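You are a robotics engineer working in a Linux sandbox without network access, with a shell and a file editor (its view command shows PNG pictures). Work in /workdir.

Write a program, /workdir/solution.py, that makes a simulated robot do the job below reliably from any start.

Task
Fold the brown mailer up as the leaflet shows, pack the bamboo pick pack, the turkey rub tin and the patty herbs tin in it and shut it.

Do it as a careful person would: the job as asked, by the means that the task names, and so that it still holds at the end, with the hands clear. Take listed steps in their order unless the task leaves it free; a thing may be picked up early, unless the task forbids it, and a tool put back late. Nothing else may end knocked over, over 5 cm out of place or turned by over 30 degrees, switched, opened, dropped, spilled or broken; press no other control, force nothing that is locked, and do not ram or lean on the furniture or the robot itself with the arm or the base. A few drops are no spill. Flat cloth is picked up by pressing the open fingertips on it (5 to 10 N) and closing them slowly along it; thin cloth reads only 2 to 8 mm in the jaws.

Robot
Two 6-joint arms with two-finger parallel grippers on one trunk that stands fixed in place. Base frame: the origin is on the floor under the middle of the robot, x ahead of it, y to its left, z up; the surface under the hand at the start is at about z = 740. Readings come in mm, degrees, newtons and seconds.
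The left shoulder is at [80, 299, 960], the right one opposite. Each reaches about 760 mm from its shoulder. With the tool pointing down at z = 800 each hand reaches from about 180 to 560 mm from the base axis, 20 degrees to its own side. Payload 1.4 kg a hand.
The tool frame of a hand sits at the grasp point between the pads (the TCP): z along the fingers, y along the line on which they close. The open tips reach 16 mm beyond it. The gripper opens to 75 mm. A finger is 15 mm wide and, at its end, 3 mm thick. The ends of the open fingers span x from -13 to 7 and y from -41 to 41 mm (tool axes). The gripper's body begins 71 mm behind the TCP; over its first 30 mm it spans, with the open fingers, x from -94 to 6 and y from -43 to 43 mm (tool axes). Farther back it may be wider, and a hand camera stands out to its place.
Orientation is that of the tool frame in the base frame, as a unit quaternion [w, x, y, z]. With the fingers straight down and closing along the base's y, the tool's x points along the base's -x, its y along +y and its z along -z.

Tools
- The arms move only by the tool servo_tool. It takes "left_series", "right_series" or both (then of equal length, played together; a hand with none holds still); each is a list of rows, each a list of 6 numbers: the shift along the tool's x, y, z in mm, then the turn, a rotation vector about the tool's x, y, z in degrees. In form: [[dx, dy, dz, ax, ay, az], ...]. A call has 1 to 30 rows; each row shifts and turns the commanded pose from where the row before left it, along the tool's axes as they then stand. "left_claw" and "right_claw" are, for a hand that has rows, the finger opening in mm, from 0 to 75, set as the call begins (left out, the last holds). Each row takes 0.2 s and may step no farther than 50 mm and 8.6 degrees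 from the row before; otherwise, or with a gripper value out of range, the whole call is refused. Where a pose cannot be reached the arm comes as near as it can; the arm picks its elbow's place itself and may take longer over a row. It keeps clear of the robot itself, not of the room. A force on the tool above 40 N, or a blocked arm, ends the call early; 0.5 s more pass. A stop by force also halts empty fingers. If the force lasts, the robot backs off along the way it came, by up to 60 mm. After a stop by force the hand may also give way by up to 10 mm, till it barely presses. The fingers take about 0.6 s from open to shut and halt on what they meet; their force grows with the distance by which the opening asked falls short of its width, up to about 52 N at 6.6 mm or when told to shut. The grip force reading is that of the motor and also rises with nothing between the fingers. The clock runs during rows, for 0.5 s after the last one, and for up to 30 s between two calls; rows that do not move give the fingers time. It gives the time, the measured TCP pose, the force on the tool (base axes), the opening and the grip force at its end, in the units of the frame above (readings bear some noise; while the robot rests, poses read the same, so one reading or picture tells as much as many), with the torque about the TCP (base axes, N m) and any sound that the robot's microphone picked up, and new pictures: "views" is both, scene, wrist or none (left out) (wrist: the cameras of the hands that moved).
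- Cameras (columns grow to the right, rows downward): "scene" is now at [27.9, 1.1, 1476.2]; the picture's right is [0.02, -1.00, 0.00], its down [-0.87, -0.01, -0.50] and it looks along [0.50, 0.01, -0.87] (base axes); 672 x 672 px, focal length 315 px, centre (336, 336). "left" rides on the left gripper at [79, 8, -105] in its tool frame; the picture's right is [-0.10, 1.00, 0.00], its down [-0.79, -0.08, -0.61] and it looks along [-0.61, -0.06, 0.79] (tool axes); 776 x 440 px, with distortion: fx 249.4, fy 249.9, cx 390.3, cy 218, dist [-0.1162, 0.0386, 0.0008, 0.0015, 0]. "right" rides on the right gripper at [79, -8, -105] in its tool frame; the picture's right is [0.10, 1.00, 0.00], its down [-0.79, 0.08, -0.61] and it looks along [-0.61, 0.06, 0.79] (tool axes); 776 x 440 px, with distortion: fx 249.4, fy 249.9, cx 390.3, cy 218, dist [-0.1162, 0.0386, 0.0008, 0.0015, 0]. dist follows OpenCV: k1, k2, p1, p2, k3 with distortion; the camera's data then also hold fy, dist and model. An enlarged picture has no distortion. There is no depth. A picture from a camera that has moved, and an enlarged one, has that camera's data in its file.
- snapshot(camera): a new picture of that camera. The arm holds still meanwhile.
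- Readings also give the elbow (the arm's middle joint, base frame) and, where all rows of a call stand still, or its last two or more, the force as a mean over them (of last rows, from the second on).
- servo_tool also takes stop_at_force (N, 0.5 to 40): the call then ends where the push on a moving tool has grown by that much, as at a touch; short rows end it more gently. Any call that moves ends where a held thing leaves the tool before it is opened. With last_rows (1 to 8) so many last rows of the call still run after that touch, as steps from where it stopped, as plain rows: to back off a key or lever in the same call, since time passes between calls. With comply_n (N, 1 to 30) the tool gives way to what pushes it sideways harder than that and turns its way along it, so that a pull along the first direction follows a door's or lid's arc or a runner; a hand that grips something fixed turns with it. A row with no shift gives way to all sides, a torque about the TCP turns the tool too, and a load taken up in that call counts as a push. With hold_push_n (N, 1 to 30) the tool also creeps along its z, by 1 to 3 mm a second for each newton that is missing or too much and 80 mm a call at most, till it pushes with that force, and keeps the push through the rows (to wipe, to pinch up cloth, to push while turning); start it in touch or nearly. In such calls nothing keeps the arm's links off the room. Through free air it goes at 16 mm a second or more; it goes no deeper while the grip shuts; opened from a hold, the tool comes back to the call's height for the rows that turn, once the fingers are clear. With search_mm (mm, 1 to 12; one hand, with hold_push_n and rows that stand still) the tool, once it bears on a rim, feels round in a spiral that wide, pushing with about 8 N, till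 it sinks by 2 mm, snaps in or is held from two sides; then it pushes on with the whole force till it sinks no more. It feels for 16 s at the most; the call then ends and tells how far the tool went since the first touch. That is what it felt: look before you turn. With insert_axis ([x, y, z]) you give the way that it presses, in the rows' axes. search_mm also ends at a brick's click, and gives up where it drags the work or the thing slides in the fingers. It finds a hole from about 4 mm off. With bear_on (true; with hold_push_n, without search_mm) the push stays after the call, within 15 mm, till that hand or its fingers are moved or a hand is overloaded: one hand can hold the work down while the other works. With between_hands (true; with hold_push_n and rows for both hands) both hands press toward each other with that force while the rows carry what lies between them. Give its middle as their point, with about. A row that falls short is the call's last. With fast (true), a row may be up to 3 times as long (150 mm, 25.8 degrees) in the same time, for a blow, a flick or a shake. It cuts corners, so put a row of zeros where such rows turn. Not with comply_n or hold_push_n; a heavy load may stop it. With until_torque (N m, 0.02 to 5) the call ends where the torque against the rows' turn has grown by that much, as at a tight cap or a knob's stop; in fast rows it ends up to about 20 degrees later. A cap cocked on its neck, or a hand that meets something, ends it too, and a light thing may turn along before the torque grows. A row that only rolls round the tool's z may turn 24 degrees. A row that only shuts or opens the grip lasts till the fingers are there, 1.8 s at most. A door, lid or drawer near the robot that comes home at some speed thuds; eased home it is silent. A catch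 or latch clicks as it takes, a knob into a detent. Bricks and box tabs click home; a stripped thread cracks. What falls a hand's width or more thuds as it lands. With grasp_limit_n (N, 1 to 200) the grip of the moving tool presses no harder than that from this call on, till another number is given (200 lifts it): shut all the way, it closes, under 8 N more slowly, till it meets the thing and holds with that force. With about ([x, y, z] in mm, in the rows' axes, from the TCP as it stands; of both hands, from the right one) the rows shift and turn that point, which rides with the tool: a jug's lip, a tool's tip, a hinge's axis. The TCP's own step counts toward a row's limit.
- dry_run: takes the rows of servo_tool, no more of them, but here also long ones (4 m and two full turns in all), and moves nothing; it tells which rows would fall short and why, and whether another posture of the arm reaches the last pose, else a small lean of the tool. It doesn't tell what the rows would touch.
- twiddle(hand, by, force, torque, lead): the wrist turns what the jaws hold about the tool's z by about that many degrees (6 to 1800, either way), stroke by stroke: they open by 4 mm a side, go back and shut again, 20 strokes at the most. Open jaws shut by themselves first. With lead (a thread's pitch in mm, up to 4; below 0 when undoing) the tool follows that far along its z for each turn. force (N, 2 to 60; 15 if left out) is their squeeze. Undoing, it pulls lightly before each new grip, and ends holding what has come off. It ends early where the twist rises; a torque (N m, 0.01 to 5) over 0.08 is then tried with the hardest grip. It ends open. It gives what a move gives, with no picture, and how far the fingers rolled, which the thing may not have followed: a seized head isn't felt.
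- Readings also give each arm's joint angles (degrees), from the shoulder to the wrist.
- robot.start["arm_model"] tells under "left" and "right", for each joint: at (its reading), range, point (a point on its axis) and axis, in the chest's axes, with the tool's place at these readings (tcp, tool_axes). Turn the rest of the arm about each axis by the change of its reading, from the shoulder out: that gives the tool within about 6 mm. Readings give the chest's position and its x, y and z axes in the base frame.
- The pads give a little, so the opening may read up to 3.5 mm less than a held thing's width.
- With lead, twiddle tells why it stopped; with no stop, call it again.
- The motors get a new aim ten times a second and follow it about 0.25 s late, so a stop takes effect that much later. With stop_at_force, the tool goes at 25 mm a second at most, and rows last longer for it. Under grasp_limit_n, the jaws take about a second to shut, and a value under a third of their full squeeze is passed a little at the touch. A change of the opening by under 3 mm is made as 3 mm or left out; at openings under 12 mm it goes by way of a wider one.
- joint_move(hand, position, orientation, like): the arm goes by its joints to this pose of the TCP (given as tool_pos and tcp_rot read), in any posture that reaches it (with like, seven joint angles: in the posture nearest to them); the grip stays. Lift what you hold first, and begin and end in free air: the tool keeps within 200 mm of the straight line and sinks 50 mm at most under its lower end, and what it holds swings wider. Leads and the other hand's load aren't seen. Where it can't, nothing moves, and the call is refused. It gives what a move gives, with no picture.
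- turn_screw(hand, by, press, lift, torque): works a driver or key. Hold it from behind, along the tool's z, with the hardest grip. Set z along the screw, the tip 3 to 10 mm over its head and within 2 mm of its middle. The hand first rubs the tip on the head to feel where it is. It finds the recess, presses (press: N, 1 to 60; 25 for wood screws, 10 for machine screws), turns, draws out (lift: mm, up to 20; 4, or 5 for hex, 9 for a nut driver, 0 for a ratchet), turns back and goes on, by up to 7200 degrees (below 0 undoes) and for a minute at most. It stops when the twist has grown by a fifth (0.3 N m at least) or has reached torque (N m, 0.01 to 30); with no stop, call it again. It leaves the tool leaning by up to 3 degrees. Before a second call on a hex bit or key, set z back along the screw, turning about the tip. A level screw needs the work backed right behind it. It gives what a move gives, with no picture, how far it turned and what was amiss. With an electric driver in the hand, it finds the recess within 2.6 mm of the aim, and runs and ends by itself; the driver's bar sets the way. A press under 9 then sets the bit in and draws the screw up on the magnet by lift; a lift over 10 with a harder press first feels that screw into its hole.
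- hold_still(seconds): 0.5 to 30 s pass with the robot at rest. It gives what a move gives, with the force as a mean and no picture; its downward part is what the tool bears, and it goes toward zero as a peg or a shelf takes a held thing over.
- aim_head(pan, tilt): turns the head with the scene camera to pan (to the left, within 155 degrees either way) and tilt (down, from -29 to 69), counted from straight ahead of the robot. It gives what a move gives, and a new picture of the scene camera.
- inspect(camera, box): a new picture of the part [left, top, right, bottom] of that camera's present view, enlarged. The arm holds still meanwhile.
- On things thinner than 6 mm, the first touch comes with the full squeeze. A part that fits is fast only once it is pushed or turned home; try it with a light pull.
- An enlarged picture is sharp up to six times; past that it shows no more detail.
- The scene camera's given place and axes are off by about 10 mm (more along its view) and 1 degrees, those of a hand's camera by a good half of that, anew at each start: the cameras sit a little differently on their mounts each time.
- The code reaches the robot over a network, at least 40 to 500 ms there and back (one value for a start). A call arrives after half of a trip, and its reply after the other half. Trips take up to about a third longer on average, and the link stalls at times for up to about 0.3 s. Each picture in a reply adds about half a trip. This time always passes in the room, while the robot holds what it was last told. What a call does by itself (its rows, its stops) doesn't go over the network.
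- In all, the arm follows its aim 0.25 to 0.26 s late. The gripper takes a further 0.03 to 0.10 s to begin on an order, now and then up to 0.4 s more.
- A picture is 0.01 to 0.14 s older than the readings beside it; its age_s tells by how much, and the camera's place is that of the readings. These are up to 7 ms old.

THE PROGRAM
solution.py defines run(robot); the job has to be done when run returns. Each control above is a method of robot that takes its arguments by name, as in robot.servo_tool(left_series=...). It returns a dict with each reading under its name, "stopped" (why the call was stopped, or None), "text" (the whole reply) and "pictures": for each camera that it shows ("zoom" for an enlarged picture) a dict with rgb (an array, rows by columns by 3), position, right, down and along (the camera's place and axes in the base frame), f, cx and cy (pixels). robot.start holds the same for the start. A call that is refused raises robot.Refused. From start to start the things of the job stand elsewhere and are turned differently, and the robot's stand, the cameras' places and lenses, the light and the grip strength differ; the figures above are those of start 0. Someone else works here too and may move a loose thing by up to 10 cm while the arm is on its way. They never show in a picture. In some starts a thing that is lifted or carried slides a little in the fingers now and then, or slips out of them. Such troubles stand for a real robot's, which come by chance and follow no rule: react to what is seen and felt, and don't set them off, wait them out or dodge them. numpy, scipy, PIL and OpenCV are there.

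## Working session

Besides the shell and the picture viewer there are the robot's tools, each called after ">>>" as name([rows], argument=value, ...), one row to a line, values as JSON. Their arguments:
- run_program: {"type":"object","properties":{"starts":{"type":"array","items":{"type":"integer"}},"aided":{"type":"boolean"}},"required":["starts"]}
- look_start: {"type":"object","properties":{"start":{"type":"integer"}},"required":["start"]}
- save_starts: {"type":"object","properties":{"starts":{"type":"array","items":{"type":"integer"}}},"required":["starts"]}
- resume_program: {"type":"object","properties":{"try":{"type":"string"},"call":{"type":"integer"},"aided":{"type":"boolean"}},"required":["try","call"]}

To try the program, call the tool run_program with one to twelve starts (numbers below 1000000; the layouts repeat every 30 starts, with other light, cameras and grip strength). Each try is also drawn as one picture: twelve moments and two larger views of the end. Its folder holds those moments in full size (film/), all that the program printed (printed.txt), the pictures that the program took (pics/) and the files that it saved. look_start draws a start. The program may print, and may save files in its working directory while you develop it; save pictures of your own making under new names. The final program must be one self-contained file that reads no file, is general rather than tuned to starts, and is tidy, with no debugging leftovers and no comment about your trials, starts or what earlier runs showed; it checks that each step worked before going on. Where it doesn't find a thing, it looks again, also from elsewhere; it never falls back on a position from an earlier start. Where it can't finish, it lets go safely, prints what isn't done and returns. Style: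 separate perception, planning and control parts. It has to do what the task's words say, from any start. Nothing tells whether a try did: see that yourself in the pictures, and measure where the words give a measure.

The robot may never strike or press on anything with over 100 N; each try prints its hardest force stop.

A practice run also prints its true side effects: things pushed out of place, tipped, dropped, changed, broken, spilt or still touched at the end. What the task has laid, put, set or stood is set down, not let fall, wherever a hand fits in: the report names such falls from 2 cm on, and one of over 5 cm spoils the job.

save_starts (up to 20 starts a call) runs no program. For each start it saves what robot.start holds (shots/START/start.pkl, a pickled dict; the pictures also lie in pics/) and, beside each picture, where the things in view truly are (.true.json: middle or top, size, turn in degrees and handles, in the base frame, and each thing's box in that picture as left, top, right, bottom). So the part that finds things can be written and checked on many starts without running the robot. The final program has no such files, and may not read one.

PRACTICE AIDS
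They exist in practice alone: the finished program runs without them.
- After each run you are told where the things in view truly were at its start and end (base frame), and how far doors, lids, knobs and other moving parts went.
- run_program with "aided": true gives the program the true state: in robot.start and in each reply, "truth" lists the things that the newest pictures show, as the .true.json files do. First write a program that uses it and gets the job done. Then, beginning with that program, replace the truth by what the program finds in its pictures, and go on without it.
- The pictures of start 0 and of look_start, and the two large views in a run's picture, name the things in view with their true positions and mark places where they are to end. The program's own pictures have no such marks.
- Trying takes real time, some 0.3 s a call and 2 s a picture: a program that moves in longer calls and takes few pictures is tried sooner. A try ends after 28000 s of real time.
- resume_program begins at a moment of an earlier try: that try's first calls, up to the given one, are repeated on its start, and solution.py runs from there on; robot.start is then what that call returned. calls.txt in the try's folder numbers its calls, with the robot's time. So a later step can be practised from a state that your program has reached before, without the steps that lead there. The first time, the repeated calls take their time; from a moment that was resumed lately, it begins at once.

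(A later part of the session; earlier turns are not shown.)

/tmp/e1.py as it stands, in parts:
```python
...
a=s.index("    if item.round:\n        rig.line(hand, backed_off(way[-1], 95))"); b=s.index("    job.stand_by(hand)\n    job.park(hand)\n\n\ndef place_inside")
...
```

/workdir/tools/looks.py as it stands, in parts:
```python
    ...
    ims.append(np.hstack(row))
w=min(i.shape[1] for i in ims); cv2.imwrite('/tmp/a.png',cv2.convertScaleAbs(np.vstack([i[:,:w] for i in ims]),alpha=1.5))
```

>>> run_program(starts=[48,49,50,51,52,53])

```text
start 48: the program ran to its end; ended at 810 s after 484 calls; force stops 0; side effects: none; picture: runs/068_start48/film.png
truly, at the start (base frame, mm): brown mailer middle [412.0, -51.0, 741.0], turned -102.0 degrees; bamboo pick pack middle [558.0, -295.0, 749.0], turned 140.0 degrees; brown mailer inside top [416.0, -52.0, 743.0], turned -102.0 degrees; turkey rub tin middle [409.0, 274.0, 750.0], turned -125.0 degrees; patty herbs tin middle [602.0, 376.0, 750.0], turned -101.0 degrees; brown mailer left front ear middle [352.0, 84.0, 741.0], turned to -0.0 degrees (shut 90.0, open 0.0); brown mailer left inner wall middle [453.0, 144.0, 741.0], turned to 0.0 degrees (shut 90.0, open 0.0); brown mailer left wall top middle [446.0, 110.0, 741.0], turned to 0.0 degrees (shut 90.0, open 0.0); brown mailer left outer wall middle [439.0, 76.0, 741.0], turned to -0.0 degrees (shut 90.0, open 0.0); brown mailer front wall middle [326.0, -33.0, 741.0], turned to 0.0 degrees (shut 90.0, open 0.0); brown mailer right inner wall middle [371.0, -246.0, 741.0], turned to 0.0 degrees (shut 90.0, open 0.0); brown mailer right wall top middle [378.0, -212.0, 741.0], turned to 0.0 degrees (shut 90.0, open 0.0); brown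 mailer left back ear middle [521.0, 49.0, 741.0], turned to 0.0 degrees (shut 90.0, open 0.0); brown mailer right outer wall middle [385.0, -178.0, 741.0], turned to -0.0 degrees (shut 90.0, open 0.0); brown mailer right front ear middle [303.0, -151.0, 741.0], turned to -0.0 degrees (shut 90.0, open 0.0); brown mailer back wall middle [498.0, -69.0, 741.0], turned to -0.0 degrees (shut 90.0, open 0.0)
truly, at the end (base frame, mm): brown mailer right wall top middle [476.0, -101.0, 805.0], turned to 81.3 degrees (shut 90.0, open 0.0); brown mailer right outer wall middle [476.0, -104.0, 773.0], turned to 89.6 degrees (shut 90.0, open 0.0); brown mailer right inner wall middle [476.0, -97.0, 775.0], turned to 98.0 degrees (shut 90.0, open 0.0); brown mailer left wall top middle [485.0, 90.0, 805.0], turned to 80.1 degrees (shut 90.0, open 0.0); brown mailer right lid wing middle [478.0, -87.0, 780.0], turned to 103.3 degrees (shut 90.0, open 0.0); brown mailer left outer wall middle [485.0, 93.0, 773.0], turned to 89.6 degrees (shut 90.0, open 0.0); brown mailer left inner wall middle [485.0, 86.0, 775.0], turned to 99.1 degrees (shut 90.0, open 0.0); brown mailer left lid wing middle [485.0, 76.0, 780.0], turned to 102.9 degrees (shut 90.0, open 0.0)
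truly, parts that move: brown mailer left front ear turns from 90 (shut) to 0 (open) degrees: -0 at the start, -0 to 165 on the way, 89.5 at the end; brown mailer left inner wall turns from 90 (shut) to 0 (open) degrees: 0 at the start, 0 to 110.7 on the way, 99.1 at the end; brown mailer left wall top turns from 90 (shut) to 0 (open) degrees: 0 at the start, 0 to 96.3 on the way, 80.1 at the end; brown mailer left outer wall turns from 90 (shut) to 0 (open) degrees: -0 at the start, -0 to 90.4 on the way, 89.6 at the end; brown mailer front wall turns from 90 (shut) to 0 (open) degrees: 0 at the start, 0 to 91.2 on the way, 89.2 at the end; brown mailer right inner wall turns from 90 (shut) to 0 (open) degrees: 0 at the start, 0 to 104.9 on the way, 98 at the end; brown mailer right wall top turns from 90 (shut) to 0 (open) degrees: 0 at the start, 0 to 97.9 on the way, 81.3 at the end; brown mailer left back ear turns from 90 (shut) to 0 (open) degrees: 0 at the start, -50.4 to 161.3 on the way, 89.5 at the end
The mailer is folded, packed and shut.

start 49: the program ran to its end; ended at 834 s after 540 calls; force stops 0; side effects: none; picture: runs/068_start49/film.png
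truly, at the start (base frame, mm): brown mailer middle [420.0, 49.0, 741.0], turned -86.0 degrees; bamboo pick pack middle [640.0, -199.0, 749.0], turned -79.0 degrees; brown mailer inside top [424.0, 49.0, 743.0], turned -86.0 degrees; turkey rub tin middle [336.0, 340.0, 750.0], turned -32.0 degrees; patty herbs tin middle [570.0, 288.0, 750.0], turned -11.0 degrees; brown mailer right front ear middle [342.0, -77.0, 741.0], turned to -0.0 degrees (shut 90.0, open 0.0); brown mailer front wall middle [333.0, 43.0, 741.0], turned to 0.0 degrees (shut 90.0, open 0.0); brown mailer right outer wall middle [430.0, -81.0, 741.0], turned to -0.0 degrees (shut 90.0, open 0.0); brown mailer right wall top middle [432.0, -116.0, 741.0], turned to 0.0 degrees (shut 90.0, open 0.0); brown mailer right inner wall middle [434.0, -150.0, 741.0], turned to 0.0 degrees (shut 90.0, open 0.0); brown mailer left front ear middle [326.0, 162.0, 741.0], turned to -0.0 degrees (shut 90.0, open 0.0); brown mailer right back ear middle [515.0, -65.0, 741.0], turned to 0.0 degrees (shut 90.0, open 0.0); brown mailer back wall middle [508.0, 55.0, 741.0], turned to -0.0 degrees (shut 90.0, open 0.0); brown mailer left outer wall middle [411.0, 178.0, 741.0], turned to -0.0 degrees (shut 90.0, open 0.0); brown mailer left inner wall middle [407.0, 247.0, 741.0], turned to 0.0 degrees (shut 90.0, open 0.0); brown mailer left wall top middle [409.0, 213.0, 741.0], turned to 0.0 degrees (shut 90.0, open 0.0)
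truly, at the end (base frame, mm): brown mailer middle [483.0, -6.0, 741.0], turned -92.0 degrees; brown mailer right wall top middle [479.0, -102.0, 805.0], turned to 80.5 degrees (shut 90.0, open 0.0); brown mailer left wall top middle [486.0, 89.0, 805.0], turned to 80.7 degrees (shut 90.0, open 0.0); brown mailer right outer wall middle [479.0, -105.0, 773.0], turned to 89.6 degrees (shut 90.0, open 0.0); brown mailer right inner wall middle [480.0, -98.0, 775.0], turned to 98.8 degrees (shut 90.0, open 0.0); brown mailer left outer wall middle [486.0, 92.0, 773.0], turned to 89.6 degrees (shut 90.0, open 0.0); brown mailer right lid wing middle [481.0, -88.0, 780.0], turned to 103.3 degrees (shut 90.0, open 0.0); brown mailer left inner wall middle [486.0, 85.0, 775.0], turned to 98.5 degrees (shut 90.0, open 0.0); brown mailer left lid wing middle [487.0, 75.0, 780.0], turned to 102.8 degrees (shut 90.0, open 0.0)
truly, parts that move: brown mailer right front ear turns from 90 (shut) to 0 (open) degrees: -0 at the start, -0 to 161.4 on the way, 89.5 at the end; brown mailer front wall turns from 90 (shut) to 0 (open) degrees: 0 at the start, 0 to 90.6 on the way, 89.2 at the end; brown mailer right outer wall turns from 90 (shut) to 0 (open) degrees: -0 at the start, -0 to 90.4 on the way, 89.6 at the end; brown mailer right wall top turns from 90 (shut) to 0 (open) degrees: 0 at the start, 0 to 96.2 on the way, 80.5 at the end; brown mailer right inner wall turns from 90 (shut) to 0 (open) degrees: 0 at the start, 0 to 106 on the way, 98.8 at the end; brown mailer left front ear turns from 90 (shut) to 0 (open) degrees: -0 at the start, -0 to 168.3 on the way, 89.5 at the end; brown mailer right back ear turns from 90 (shut) to 0 (open) degrees: 0 at the start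, -45 to 158.7 on the way, 89.5 at the end; brown mailer back wall turns from 90 (shut) to 0 (open) degrees: -0 at the start, -0 to 152.8 on the way, 91.1 at the end
Trying to pack the bamboo pick pack: a move was cut short (stopped in row 5 (right hand): the held thing left the tool; the commanded pose is now the measured one)
Trying to pack the turkey rub tin: a move was cut short (stopped in row 1 (left hand): the held thing left the tool; the commanded pose is now the measured one)
The mailer is folded, packed and shut.

start 50: the program ran to its end; ended at 751 s after 488 calls; force stops 0; side effects: none; picture: runs/068_start50/film.png
truly, at the start (base frame, mm): brown mailer middle [478.0, -98.0, 741.0], turned -116.0 degrees; bamboo pick pack middle [547.0, -414.0, 749.0], turned 171.0 degrees; brown mailer inside top [482.0, -100.0, 743.0], turned -116.0 degrees; turkey rub tin middle [549.0, 235.0, 750.0], turned -22.0 degrees; patty herbs tin middle [443.0, 159.0, 750.0], turned 159.0 degrees; brown mailer right front ear middle [348.0, -167.0, 741.0], turned to -0.0 degrees (shut 90.0, open 0.0); brown mailer right wall top middle [405.0, -246.0, 741.0], turned to 0.0 degrees (shut 90.0, open 0.0); brown mailer right outer wall middle [421.0, -214.0, 741.0], turned to -0.0 degrees (shut 90.0, open 0.0); brown mailer right inner wall middle [390.0, -276.0, 741.0], turned to 0.0 degrees (shut 90.0, open 0.0); brown mailer front wall middle [400.0, -59.0, 741.0], turned to 0.0 degrees (shut 90.0, open 0.0); brown mailer right back ear middle [503.0, -244.0, 741.0], turned to 0.0 degrees (shut 90.0, open 0.0); brown mailer back wall middle [557.0, -137.0, 741.0], turned to -0.0 degrees (shut 90.0, open 0.0); brown mailer right lid wing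 middle [586.0, -274.0, 741.0], turned to 0.0 degrees (shut 90.0, open 0.0); brown mailer left front ear middle [454.0, 48.0, 741.0], turned to -0.0 degrees (shut 90.0, open 0.0); brown mailer left outer wall middle [536.0, 19.0, 741.0], turned to -0.0 degrees (shut 90.0, open 0.0); brown mailer lid middle [635.0, -175.0, 741.0], turned to -0.0 degrees (shut 90.0, open 0.0)
truly, at the end (base frame, mm): brown mailer right wall top middle [482.0, -113.0, 805.0], turned to 80.1 degrees (shut 90.0, open 0.0); brown mailer left wall top middle [483.0, 77.0, 805.0], turned to 80.3 degrees (shut 90.0, open 0.0); brown mailer right outer wall middle [482.0, -116.0, 773.0], turned to 89.6 degrees (shut 90.0, open 0.0); brown mailer left outer wall middle [483.0, 81.0, 773.0], turned to 89.6 degrees (shut 90.0, open 0.0); brown mailer right inner wall middle [482.0, -109.0, 775.0], turned to 99.2 degrees (shut 90.0, open 0.0); brown mailer left inner wall middle [483.0, 73.0, 775.0], turned to 99.0 degrees (shut 90.0, open 0.0); brown mailer right lid wing middle [483.0, -100.0, 780.0], turned to 103.3 degrees (shut 90.0, open 0.0); brown mailer left lid wing middle [484.0, 64.0, 780.0], turned to 102.7 degrees (shut 90.0, open 0.0)
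truly, parts that move: brown mailer right front ear turns from 90 (shut) to 0 (open) degrees: -0 at the start, -0 to 159.7 on the way, 89.5 at the end; brown mailer right wall top turns from 90 (shut) to 0 (open) degrees: 0 at the start, 0 to 97.7 on the way, 80.1 at the end; brown mailer right outer wall turns from 90 (shut) to 0 (open) degrees: -0 at the start, -0 to 90.4 on the way, 89.6 at the end; brown mailer right inner wall turns from 90 (shut) to 0 (open) degrees: 0 at the start, 0 to 107.5 on the way, 99.2 at the end; brown mailer front wall turns from 90 (shut) to 0 (open) degrees: 0 at the start, 0 to 91 on the way, 89.2 at the end; brown mailer right back ear turns from 90 (shut) to 0 (open) degrees: 0 at the start, -45.1 to 162.7 on the way, 89.5 at the end; brown mailer back wall turns from 90 (shut) to 0 (open) degrees: -0 at the start, -0 to 152.8 on the way, 91.1 at the end; brown mailer right lid wing turns from 90 (shut) to 0 (open) degrees: 0 at the start, 0 to 172 on the way, 103.3 at the end
The mailer is folded, packed and shut.

start 51: the program ran to its end; ended at 734 s after 503 calls; force stops 1, the hardest at 40 N; side effects: none; picture: runs/068_start51/film.png
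truly, at the start (base frame, mm): brown mailer middle [404.0, -71.0, 741.0], turned -58.0 degrees; bamboo pick pack middle [298.0, -325.0, 749.0], turned -160.0 degrees; brown mailer inside top [407.0, -68.0, 743.0], turned -58.0 degrees; turkey rub tin middle [560.0, 331.0, 750.0], turned -73.0 degrees; patty herbs tin middle [413.0, 246.0, 750.0], turned 133.0 degrees; brown mailer front wall middle [329.0, -117.0, 741.0], turned to 0.0 degrees (shut 90.0, open 0.0); brown mailer left front ear middle [267.0, -14.0, 741.0], turned to -0.0 degrees (shut 90.0, open 0.0); brown mailer right front ear middle [393.0, -218.0, 741.0], turned to -0.0 degrees (shut 90.0, open 0.0); brown mailer left outer wall middle [336.0, 40.0, 741.0], turned to -0.0 degrees (shut 90.0, open 0.0); brown mailer right outer wall middle [472.0, -181.0, 741.0], turned to -0.0 degrees (shut 90.0, open 0.0); brown mailer left wall top middle [317.0, 70.0, 741.0], turned to 0.0 degrees (shut 90.0, open 0.0); brown mailer back wall middle [479.0, -24.0, 741.0], turned to -0.0 degrees (shut 90.0, open 0.0); brown mailer left inner wall middle [299.0, 99.0, 741.0], turned to 0.0 degrees (shut 90.0, open 0.0); brown mailer right wall top middle [490.0, -211.0, 741.0], turned to 0.0 degrees (shut 90.0, open 0.0); brown mailer left back ear middle [415.0, 77.0, 741.0], turned to 0.0 degrees (shut 90.0, open 0.0); brown mailer right back ear middle [540.0, -127.0, 741.0], turned to 0.0 degrees (shut 90.0, open 0.0)
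truly, at the end (base frame, mm): brown mailer middle [481.0, -6.0, 741.0], turned -91.0 degrees; brown mailer right wall top middle [479.0, -102.0, 805.0], turned to 80.5 degrees (shut 90.0, open 0.0); brown mailer left wall top middle [483.0, 89.0, 805.0], turned to 80.5 degrees (shut 90.0, open 0.0); brown mailer right outer wall middle [479.0, -105.0, 773.0], turned to 89.6 degrees (shut 90.0, open 0.0); brown mailer right inner wall middle [479.0, -98.0, 775.0], turned to 98.8 degrees (shut 90.0, open 0.0); brown mailer left outer wall middle [483.0, 92.0, 773.0], turned to 89.6 degrees (shut 90.0, open 0.0); brown mailer right lid wing middle [480.0, -88.0, 780.0], turned to 103.3 degrees (shut 90.0, open 0.0); brown mailer left inner wall middle [483.0, 85.0, 775.0], turned to 98.7 degrees (shut 90.0, open 0.0)
truly, parts that move: brown mailer front wall turns from 90 (shut) to 0 (open) degrees: 0 at the start, 0 to 91.2 on the way, 89.3 at the end; brown mailer left front ear turns from 90 (shut) to 0 (open) degrees: -0 at the start, -0 to 166.7 on the way, 89.5 at the end; brown mailer right front ear turns from 90 (shut) to 0 (open) degrees: -0 at the start, -0 to 163 on the way, 89.5 at the end; brown mailer left outer wall turns from 90 (shut) to 0 (open) degrees: -0 at the start, -0 to 90.4 on the way, 89.6 at the end; brown mailer right outer wall turns from 90 (shut) to 0 (open) degrees: -0 at the start, -0 to 90.4 on the way, 89.6 at the end; brown mailer left wall top turns from 90 (shut) to 0 (open) degrees: 0 at the start, 0 to 98.1 on the way, 80.5 at the end; brown mailer back wall turns from 90 (shut) to 0 (open) degrees: -0 at the start, -0 to 154.6 on the way, 91 at the end; brown mailer left inner wall turns from 90 (shut) to 0 (open) degrees: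 0 at the start, 0 to 108 on the way, 98.7 at the end
The mailer is folded, packed and shut.

start 52: the program ran to its end; ended at 762 s after 513 calls; force stops 0; side effects: none; picture: runs/068_start52/film.png
truly, at the start (base frame, mm): brown mailer middle [456.0, 42.0, 741.0], turned -173.0 degrees; bamboo pick pack middle [327.0, -326.0, 749.0], turned -34.0 degrees; brown mailer inside top [456.0, 38.0, 743.0], turned -173.0 degrees; turkey rub tin middle [370.0, 410.0, 750.0], turned -37.0 degrees; patty herbs tin middle [383.0, 233.0, 750.0], turned -52.0 degrees; brown mailer right front ear middle [327.0, 114.0, 741.0], turned to -0.0 degrees (shut 90.0, open 0.0); brown mailer front wall middle [446.0, 129.0, 741.0], turned to 0.0 degrees (shut 90.0, open 0.0); brown mailer right outer wall middle [327.0, 27.0, 741.0], turned to -0.0 degrees (shut 90.0, open 0.0); brown mailer right wall top middle [292.0, 22.0, 741.0], turned to 0.0 degrees (shut 90.0, open 0.0); brown mailer right inner wall middle [258.0, 18.0, 741.0], turned to 0.0 degrees (shut 90.0, open 0.0); brown mailer left front ear middle [565.0, 142.0, 741.0], turned to -0.0 degrees (shut 90.0, open 0.0); brown mailer right back ear middle [347.0, -58.0, 741.0], turned to 0.0 degrees (shut 90.0, open 0.0); brown mailer back wall middle [466.0, -46.0, 741.0], turned to -0.0 degrees (shut 90.0, open 0.0); brown mailer left outer wall middle [585.0, 57.0, 741.0], turned to -0.0 degrees (shut 90.0, open 0.0); brown mailer left wall top middle [620.0, 62.0, 741.0], turned to 0.0 degrees (shut 90.0, open 0.0); brown mailer right lid wing middle [367.0, -145.0, 741.0], turned to 0.0 degrees (shut 90.0, open 0.0)
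truly, at the end (base frame, mm): brown mailer middle [476.0, -2.0, 741.0], turned -87.0 degrees; brown mailer right wall top middle [481.0, -97.0, 805.0], turned to 80.5 degrees (shut 90.0, open 0.0); brown mailer left wall top middle [472.0, 93.0, 805.0], turned to 80.3 degrees (shut 90.0, open 0.0); brown mailer right outer wall middle [481.0, -100.0, 773.0], turned to 89.6 degrees (shut 90.0, open 0.0); brown mailer left outer wall middle [472.0, 96.0, 773.0], turned to 89.6 degrees (shut 90.0, open 0.0); brown mailer right inner wall middle [480.0, -93.0, 775.0], turned to 98.8 degrees (shut 90.0, open 0.0); brown mailer left inner wall middle [472.0, 89.0, 775.0], turned to 99.0 degrees (shut 90.0, open 0.0); brown mailer right lid wing middle [481.0, -83.0, 780.0], turned to 103.3 degrees (shut 90.0, open 0.0); brown mailer left lid wing middle [474.0, 80.0, 780.0], turned to 102.7 degrees (shut 90.0, open 0.0)
truly, parts that move: brown mailer right front ear turns from 90 (shut) to 0 (open) degrees: -0 at the start, -0 to 163.8 on the way, 89.5 at the end; brown mailer front wall turns from 90 (shut) to 0 (open) degrees: 0 at the start, 0 to 91.2 on the way, 89.3 at the end; brown mailer right outer wall turns from 90 (shut) to 0 (open) degrees: -0 at the start, -0 to 90.4 on the way, 89.6 at the end; brown mailer right wall top turns from 90 (shut) to 0 (open) degrees: 0 at the start, 0 to 96.1 on the way, 80.5 at the end; brown mailer right inner wall turns from 90 (shut) to 0 (open) degrees: 0 at the start, 0 to 107.8 on the way, 98.8 at the end; brown mailer left front ear turns from 90 (shut) to 0 (open) degrees: -0 at the start, -0 to 166.4 on the way, 89.5 at the end; brown mailer right back ear turns from 90 (shut) to 0 (open) degrees: 0 at the start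, -53.6 to 159.1 on the way, 89.5 at the end; brown mailer back wall turns from 90 (shut) to 0 (open) degrees: -0 at the start, -0 to 155.4 on the way, 91 at the end
The mailer is folded, packed and shut.

start 53: the program ran to its end; ended at 717 s after 510 calls; force stops 0; side effects: none; picture: runs/068_start53/film.png
truly, at the start (base frame, mm): brown mailer middle [469.0, -67.0, 741.0], turned -30.0 degrees; bamboo pick pack middle [272.0, -358.0, 749.0], turned 62.0 degrees; brown mailer inside top [470.0, -63.0, 743.0], turned -30.0 degrees; turkey rub tin middle [279.0, 168.0, 750.0], turned 173.0 degrees; patty herbs tin middle [464.0, 299.0, 750.0], turned -42.0 degrees; brown mailer front wall middle [425.0, -143.0, 741.0], turned to 0.0 degrees (shut 90.0, open 0.0); brown mailer left front ear middle [321.0, -83.0, 741.0], turned to -0.0 degrees (shut 90.0, open 0.0); brown mailer left outer wall middle [355.0, -3.0, 741.0], turned to -0.0 degrees (shut 90.0, open 0.0); brown mailer right front ear middle [530.0, -201.0, 741.0], turned to -0.0 degrees (shut 90.0, open 0.0); brown mailer left inner wall middle [295.0, 31.0, 741.0], turned to 0.0 degrees (shut 90.0, open 0.0); brown mailer left wall top middle [325.0, 14.0, 741.0], turned to 0.0 degrees (shut 90.0, open 0.0); brown mailer left back ear middle [407.0, 68.0, 741.0], turned to 0.0 degrees (shut 90.0, open 0.0); brown mailer right outer wall middle [582.0, -131.0, 741.0], turned to -0.0 degrees (shut 90.0, open 0.0); brown mailer back wall middle [512.0, 10.0, 741.0], turned to -0.0 degrees (shut 90.0, open 0.0); brown mailer right wall top middle [612.0, -148.0, 741.0], turned to 0.0 degrees (shut 90.0, open 0.0); brown mailer left lid wing middle [459.0, 140.0, 741.0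], turned to 0.0 degrees (shut 90.0, open 0.0)
truly, at the end (base frame, mm): brown mailer middle [469.0, -3.0, 741.0], turned -91.0 degrees; brown mailer right wall top middle [467.0, -98.0, 805.0], turned to 80.5 degrees (shut 90.0, open 0.0); brown mailer left wall top middle [472.0, 92.0, 805.0], turned to 80.1 degrees (shut 90.0, open 0.0); brown mailer right outer wall middle [467.0, -102.0, 773.0], turned to 89.6 degrees (shut 90.0, open 0.0); brown mailer right inner wall middle [467.0, -94.0, 775.0], turned to 98.7 degrees (shut 90.0, open 0.0); brown mailer left outer wall middle [472.0, 95.0, 773.0], turned to 89.6 degrees (shut 90.0, open 0.0); brown mailer right lid wing middle [468.0, -85.0, 780.0], turned to 103.3 degrees (shut 90.0, open 0.0); brown mailer left inner wall middle [472.0, 88.0, 775.0], turned to 99.1 degrees (shut 90.0, open 0.0); brown mailer left lid wing middle [472.0, 79.0, 779.0], turned to 102.5 degrees (shut 90.0, open 0.0)
truly, parts that move: brown mailer front wall turns from 90 (shut) to 0 (open) degrees: 0 at the start, 0 to 91.2 on the way, 89.3 at the end; brown mailer left front ear turns from 90 (shut) to 0 (open) degrees: -0 at the start, -0 to 168.5 on the way, 89.5 at the end; brown mailer left outer wall turns from 90 (shut) to 0 (open) degrees: -0 at the start, -0 to 90.4 on the way, 89.6 at the end; brown mailer right front ear turns from 90 (shut) to 0 (open) degrees: -0 at the start, -0 to 166.5 on the way, 89.5 at the end; brown mailer left inner wall turns from 90 (shut) to 0 (open) degrees: 0 at the start, 0 to 107.8 on the way, 99.1 at the end; brown mailer left wall top turns from 90 (shut) to 0 (open) degrees: 0 at the start, 0 to 98.1 on the way, 80.1 at the end; brown mailer left back ear turns from 90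 (shut) to 0 (open) degrees: 0 at the start, -55.3 to 161.6 on the way, 89.5 at the end; brown mailer right outer wall turns from 90 (shut) to 0 (open) degrees: -0 at the start, -0 to 90.4 on the way, 89.6 at the end
The mailer is folded, packed and shut.
```

```bash
cd /workdir; ls runs/068_start49 runs/068_start49/film | head -40; ls runs/068_start49/pics | tail -8; python3 - <<'E'
import cv2,glob,numpy as np
ims=[]
for s in range(48,54):
    f=sorted(glob.glob(f'/workdir/runs/068_start{s}/pics/*zoom*.png'))
    row=[]
    for p in (f[-1],):
        im=cv2.imread(p); h,w=im.shape[:2]; im=im[h//4:3*h//4,w//4:3*w//4]; im=cv2.resize(im,(400,400)); cv2.putText(im,str(s),(5,20),0,.7,(0,255,255),2); row.append(im)
    ims+=row
cv2.imwrite('/tmp/a.png',np.vstack([np.hstack(ims[:3]),np.hstack(ims[3:])]))
E
```

```text
runs/068_start49:
calls.txt
film
film.png
pics
printed.txt
solution.py

runs/068_start49/film:
00_0s.png
01_38s.png
02_68s.png
03_106s.png
04_136s.png
05_197s.png
06_278s.png
07_387s.png
08_508s.png
09_632s.png
10_739s.png
11_834s.png
581_zoom.json
581_zoom.png
585_left.json
585_left.png
586_right.json
586_right.png
587_zoom.json
587_zoom.png
```

View /tmp/a.png

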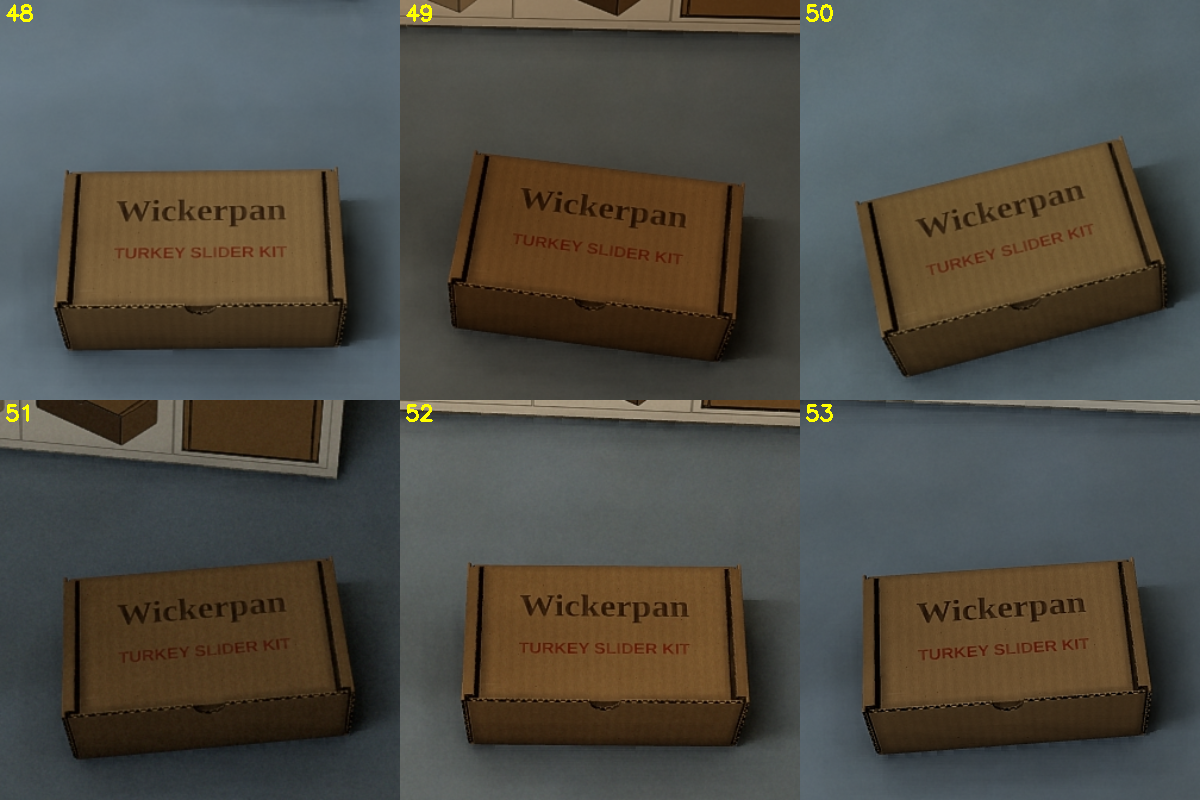

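```bash
cd /workdir; cp -r src old/src_v1; sed -n '/=== 12/,$p' runs/067_start43/log.txt | cut -c1-190 | sed 's/BAM([^)]*) //; s/PAT([^)]*) //'; cat dev/vis.py | head -50
```

```text
=== 12 shut the lid call 429
430 set_box_free>park:1831  l<1,-0,-0|-0,-0,0|62.2> r<3,-1,2|-0,-0,-1|0.0> 
433 LOOK fold_lid_down>set_box_free:2288 [427.6 -14.7] -90.9  F91 B89 L-12 | off 0 a0.92  t=645 real=1143
434 clamp_lid>stand_by:1834  l<1,-2,-1|-0,0,0|62.2> [433,-9,-90] TUR(38,-12,13) w-2 L-14 F90 B89
435 fold_lid_down>clamp_lid:2413  l<-0,0,1|0,0,-0|55.4> [433,-9,-90] TUR(38,-12,13) w-2 L-14 B89 F90
438 LOOK fold_lid_down>clamp_lid:2415 [427.3 -14.4] -91.1  F90 B89 L-13 | off 1 a0.89  t=651 real=1149
439 fold_lid_down>clamp_lid:2417  l<-1,-1,-1|1,1,-0|55.4> [433,-10,-91] TUR(38,-12,13) w-2 L-13 B89 F90
440 clamp_lid>pinch:1900  l<-0,-0,2|-0,-0,-0|2.1> [435,-12,-91] TUR(37,-12,13) w-3 L-13 B90 F90
441 fold_lid_down>clamp_lid:2420  l<0,-3,-0|1,1,-5|2.1> [435,-12,-91] TUR(37,-12,13) w-3 L9 B91 F90
444 LOOK fold_lid_down>clamp_lid:2422 [428.9 -17. ] -91.1  F90 B91 L11 | off 3 a0.87  t=658 real=1161
445 fold_lid_down>stand_by:1834  r<2,-3,1|-1,1,-1|0.0> 
446 fold_lid_down>fold_wing:2430  r<3,-1,1|-1,0,-1|75.0> 
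447 fold_lid_down>fold_wing:2431  r<1,-1,1|-1,0,-1|75.0> l<0,-3,-0|1,1,-5|2.1> [435,-12,-91] TUR(37,-12,13) w-3 L9 B91
448 fold_lid_down>fold_wing:2432  r<0,4,5|-4,2,-0|75.0> l<3,-5,0|3,-1,-6|2.1> [436,-12,-91] TUR(37,-13,13) w-2 w+141 L10
449 fold_lid_down>fold_wing:2434  r<-2,-5,1|-3,1,-0|45.0> l<1,-3,-0|2,0,-5|2.1> [436,-13,-90] TUR(37,-13,13) w+138 w-2 L10
450 fold_wing>pinch:1900  r<-3,-5,1|-1,1,-0|5.8> l<2,-4,-0|2,0,-5|2.1> [435,-13,-91] TUR(37,-13,13) w+172 w-2 L10
451 fold_lid_down>fold_wing:2437  r<1,-4,-1|-0,1,-4|5.8> l<0,-3,2|1,1,-2|2.1> 
454 LOOK fold_lid_down>fold_wing:2439 [428.2 -18.5] -91.8  F90 B91 L12 T-6 w+174 | off 3 a0.84  t=672 real=1193
455 fold_lid_down>let_go_of_lid:2444  l<-1,1,1|0,-0,-0|2.1> r<1,-4,-2|-0,0,-5|5.8> 
456 fold_lid_down>let_go_of_lid:2446  l<-0,-0,0|0,-0,-0|30.1> r<1,-4,-2|-0,0,-5|5.8> 
457 fold_lid_down>let_go_of_lid:2447  l<0,-1,-2|-0,0,0|30.1> r<1,-4,-2|-0,0,-5|5.7> [435,-13,-91] TUR(37,-13,13) w+172 w-2 L10 B91
458 fold_lid_down>fold_wing:2430  l<1,-1,-1|-0,-0,0|74.5> [435,-13,-92] TUR(37,-13,13) w+172 L10 w-2 B91
459 fold_lid_down>fold_wing:2431  l<2,-1,-1|-1,-1,-0|74.5> r<1,-4,-2|-0,0,-5|5.7> [435,-13,-92] TUR(37,-13,13) w+172 w-3 L10 B91
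460 fold_lid_down>fold_wing:2432  l<3,3,5|2,2,0|74.7> r<-2,-8,-2|-3,-1,-6|5.7> [435,-13,-92] TUR(36,-13,13) w+172 w-140 L10
461 fold_lid_down>fold_wing:2434  l<4,-6,-0|1,1,0|44.7> r<-1,-6,-2|-2,0,-5|5.7> [437,-12,-93] TUR(38,-14,13) w-135 w+172 L10
462 fold_wing>pinch:1900  l<4,-3,1|1,1,-0|5.8> r<-1,-7,-2|-2,1,-5|5.7> [435,-13,-92] TUR(37,-14,13) w+172 w-172 L10
463 fold_lid_down>fold_wing:2437  l<2,-4,-1|-0,0,-4|5.8> r<-2,-3,0|0,0,-1|5.7> [435,-13,-92] TUR(38,-14,13) w+172 w-172 L12
466 LOOK fold_lid_down>fold_wing:2439 [428.2 -18.2] -92.0  F90 B91 L14 T-7 w+174 w-174 | off 1 a0.81  t=688 real=1225
467 fold_lid_down>lower_lid:2455  l<7,-9,-4|-1,1,-2|5.7> r<-0,-12,-4|-3,3,-4|5.8> [480,2,-82] TUR(37,-16,13) w+172 w-172 L52
470 LOOK fold_lid_down>lower_lid:2457 [473.1  -3. ] -82.3  F89 B92 L54 T-7 w+174 w-175 | off 8 a0.78  t=692 real=1240
471 fold_lid_down>let_go_of_lid:2444  l<1,-0,2|0,0,-0|5.7> r<0,-11,-5|-3,3,-6|5.8> [480,2,-82] TUR(37,-16,13) w+172 w-172 L52
472 fold_lid_down>let_go_of_lid:2446  l<1,-1,0|0,0,-0|17.8> r<0,-10,-5|-3,3,-6|5.8> [480,2,-82] TUR(37,-15,13) w+172 w-159 L52
473 fold_lid_down>let_go_of_lid:2447  l<0,0,0|-0,0,1|17.7> r<0,-10,-5|-3,3,-6|5.8> [480,2,-82] TUR(37,-15,13) w+172 w-103 L52
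476 LOOK shut>fold_lid_down:2515 [474.1  -3.5] -82.6  F90 B92 L54 T-9 w+175 w-108 | off 2 a0.80 ERR w-+5 t=698 real=1253
477 tuck_in>push_through:1909  l<0,-0,1|0,-0,-0|0.0> [481,2,-82] TUR(36,-16,13) w+172 L52 B91 F90 w-103
478 tuck_in>push_through:1910  l<1,1,-1|-0,-0,0|0.0> r<1,-10,-5|-3,3,-6|5.8> [481,2,-82] TUR(36,-16,13) w+172 T2 L52 B91 w-103 F90
479 tuck_in>push_through:1912  l<-0,6,8|1,7,-1|0.0> r<-5,-13,-6|-2,-5,-3|5.7> [485,4,-86] TUR(38,-16,13) w+172 T115 L52 F90 w-103
480 fold_lid_down>tuck_in:2466  l<3,4,8|1,8,-0|0.0> r<-5,-12,-9|-1,-6,-3|5.5> [484,0,-89] TUR(38,-18,13) w+172 T115 F90 L66 w-103
481 fold_lid_down>tuck_in:2469  l<0,1,-1|-0,-1,1|0.0> r<0,-5,-5|-1,2,-4|5.5> [484,0,-90] TUR(38,-17,13) w+172 T105 F90 L66 w-103
484 LOOK fold_lid_down>tuck_in:2470 [478.2  -6.1] -90.3  F89 B92 L65 T107 w+174 w-108 | off 18 a0.74 ERR w-+6 t=710 real=1276
485 fold_lid_down>hand_lid_over:2475  l<0,-3,2|0,-0,-3|0.0> r<1,-5,-5|-1,2,-3|5.7> [485,0,-90] TUR(38,-18,13) w+172 T104 L66 F90 w-103
486 hand_lid_over>let_go:1841  r<-0,-1,2|-1,1,-0|5.5> [485,-1,-90] TUR(37,-18,13) w+172 T104 L66 F90 w-103
487 hand_lid_over>let_go:1843  r<0,-1,1|-1,1,-0|16.6> [485,-1,-90] TUR(37,-18,13) w+160 T104 L66 F90 w-103
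488 hand_lid_over>let_go:1846  r<3,-1,1|-3,3,0|16.6> [485,-1,-90] TUR(37,-18,13) T104 L66 w+103 F89 w-103
489 hand_lid_over>stand_by:1834  r<0,-2,1|-0,0,-0|16.6> [485,-1,-90] TUR(37,-18,13) T104 L66 F89 w-103 w+103 B91
492 LOOK fold_lid_down>hand_lid_over:2480 [478.3  -6.6] -90.4  F89 B92 L65 T107 w+84 w-106 | off 1 a0.82 ERR w+-19 t=723 real=1296
493 fold_lid_down>press_lid_home:2486  l<-3,-2,-1|1,1,-12|0.0> [484,-1,-90] TUR(37,-17,13) L91 T88 F89 w-103 B91 w+103
494 fold_lid_down>press_lid_home:2488  l<0,-0,-3|-0,-0,1|0.0> [484,-1,-90] TUR(37,-17,13) L91 F89 T88 w-103 w+103 B91
495 press_lid_home>stand_by:1834  l<-0,1,-3|-0,-0,1|0.0> [484,-1,-90] TUR(37,-17,13) w-103
498 LOOK fold_lid_down>press_lid_home:2490 [478.5  -6.8] -90.3  F89 B92 L91 T90 w+100 w-100 | off 0 a0.87  t=732 real=1308
499 shut>park:1831  l<1,2,-0|-0,-0,0|0.0> r<1,0,1|0,-0,-1|16.6> [484,-1,-90] TUR(37,-17,13) w+103 w-103
END call 499
"""Offline hand model, clearances and drawings."""
import sys; sys.path.insert(0,'/workdir/dev')
from core import *
from scipy.spatial import cKDTree, ConvexHull
def finger_section(z): return np.interp(-z,[-16,0,20,50,71],[-7,-13,-32,-62,-94]), 3+0.22*(16-z)
def hand_parts(w,hand='left'):
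    parts=[]; zs=[16,0,-20,-50,-71]
    for s in (-1,1):
        for a,b in zip(zs,zs[1:]):
            parts.append(('f+' if s>0 else 'f-',np.array([[x,s*y,z] for z in (a,b) for x in (finger_section(z)[0],6) for y in (w/2,w/2+finger_section(z)[1])])))
    box=lambda x0,x1,y0,y1,z0,z1:np.array([[x,y,z] for x in (x0,x1) for y in (y0,y1) for z in (z0,z1)],float)
    h=max(45,w/2+22); parts.append(('rail',box(-94,6,-h,h,-105,-71)))
    parts.append(('motor',np.array([[-44+32*cos(a),32*sin(a),z] for a in range(0,360,45) for z in (-105,-250)])))
    c=8 if hand=='left' else -8
    parts.append(('cam',box(70,100,c-16,c+16,-126,-95))); parts.append(('boom',box(-10,80,-14,14,-135,-115)))
    return parts
_cache={}
def hand_cloud(w,hand='left'):
    k=(round(w),hand)
    if k not in _cache:
        rng=np.random.default_rng(0); pts=[];names=[]
        for n,p in hand_parts(w,hand):
            H=ConvexHull(p); q=[p]
            for t in H.simplices:
                a,b,c=p[t]; m=int(max(np.linalg.norm(b-a),np.linalg.norm(c-a),np.linalg.norm(c-b))/(3 if p[:,2].max()>-10 else 7))+1
                q.append(np.array([a+(b-a)*i/m+(c-a)*j/m for i in range(m+1) for j in range(m+1-i)]))
            q=np.unique(np.round(np.vstack(q)/(1 if p[:,2].max()>-10 else 2))*(1 if p[:,2].max()>-10 else 2),axis=0); pts.append(q); names+=[n]*len(q)
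        _cache[k]=(np.vstack(pts),np.array(names))
    return _cache[k]
def panel_dist(p,panel):
    """signed-ish distance of points (flat frame) to the slab of a panel"""
    o=panel.outline; a=o; b=np.roll(o,-1,0); d=b-a
    r=p[:,None,:2]-a[None]; t=np.clip((r*d).sum(-1)/(d*d).sum(-1),0,1); e=np.linalg.norm(r-t[...,None]*d,axis=-1).min(1)
    cross=((a[None,:,1]>p[:,None,1])!=(b[None,:,1]>p[:,None,1]))&(p[:,None,0]<d[None,:,0]*(p[:,None,1]-a[None,:,1])/(d[None,:,1]+1e-12)+a[None,:,0])
    e[cross.sum(1)%2==1]=0; h=np.abs(p[:,2]-1.5)-1.5
    return np.where(e==0,h,np.hypot(e,np.maximum(h,0)))
def clear(tool,w,mailer,hand='left',limit=8,tipz=8):
    """{panel: (dist, part, tool point)} for what comes nearer than limit; tips (z>tipz) are listed apart"""
    pts,names=hand_cloud(w,hand); P=carry(tool,pts); out={}
    for n,F in [(n,mailer.frame(n)) for n in PANELS]:
        q=carry(inverse(F),P); near=np.abs(q[:,2])<limit+3
        if not near.any(): continue
        d=panel_dist(q[near],PANELS[n]); tip=pts[near][:,2]>tipz
        for tag,m in (('',~tip),('@tip',tip)):
            if m.any() and d[m].min()<limit: i=np.flatnonzero(m)[d[m].argmin()]; out[n+tag]=(round(d[i],1),names[near][i],pts[near][i].round().astype(int).tolist())
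    z=P[:,2]-TABLE_Z; m=pts[:,2]<=tipz
    if z[m].min()<limit: out['table']=(round(z[m].min(),1),names[m][z[m].argmin()])
    return out
def arm_cloud(arm,q,w,hand):
    tool,pts,_=arm.chain(q); c=[carry(tool,hand_cloud(w,hand)[0][::3])]; r=[np.zeros(len(c[0]))]
```

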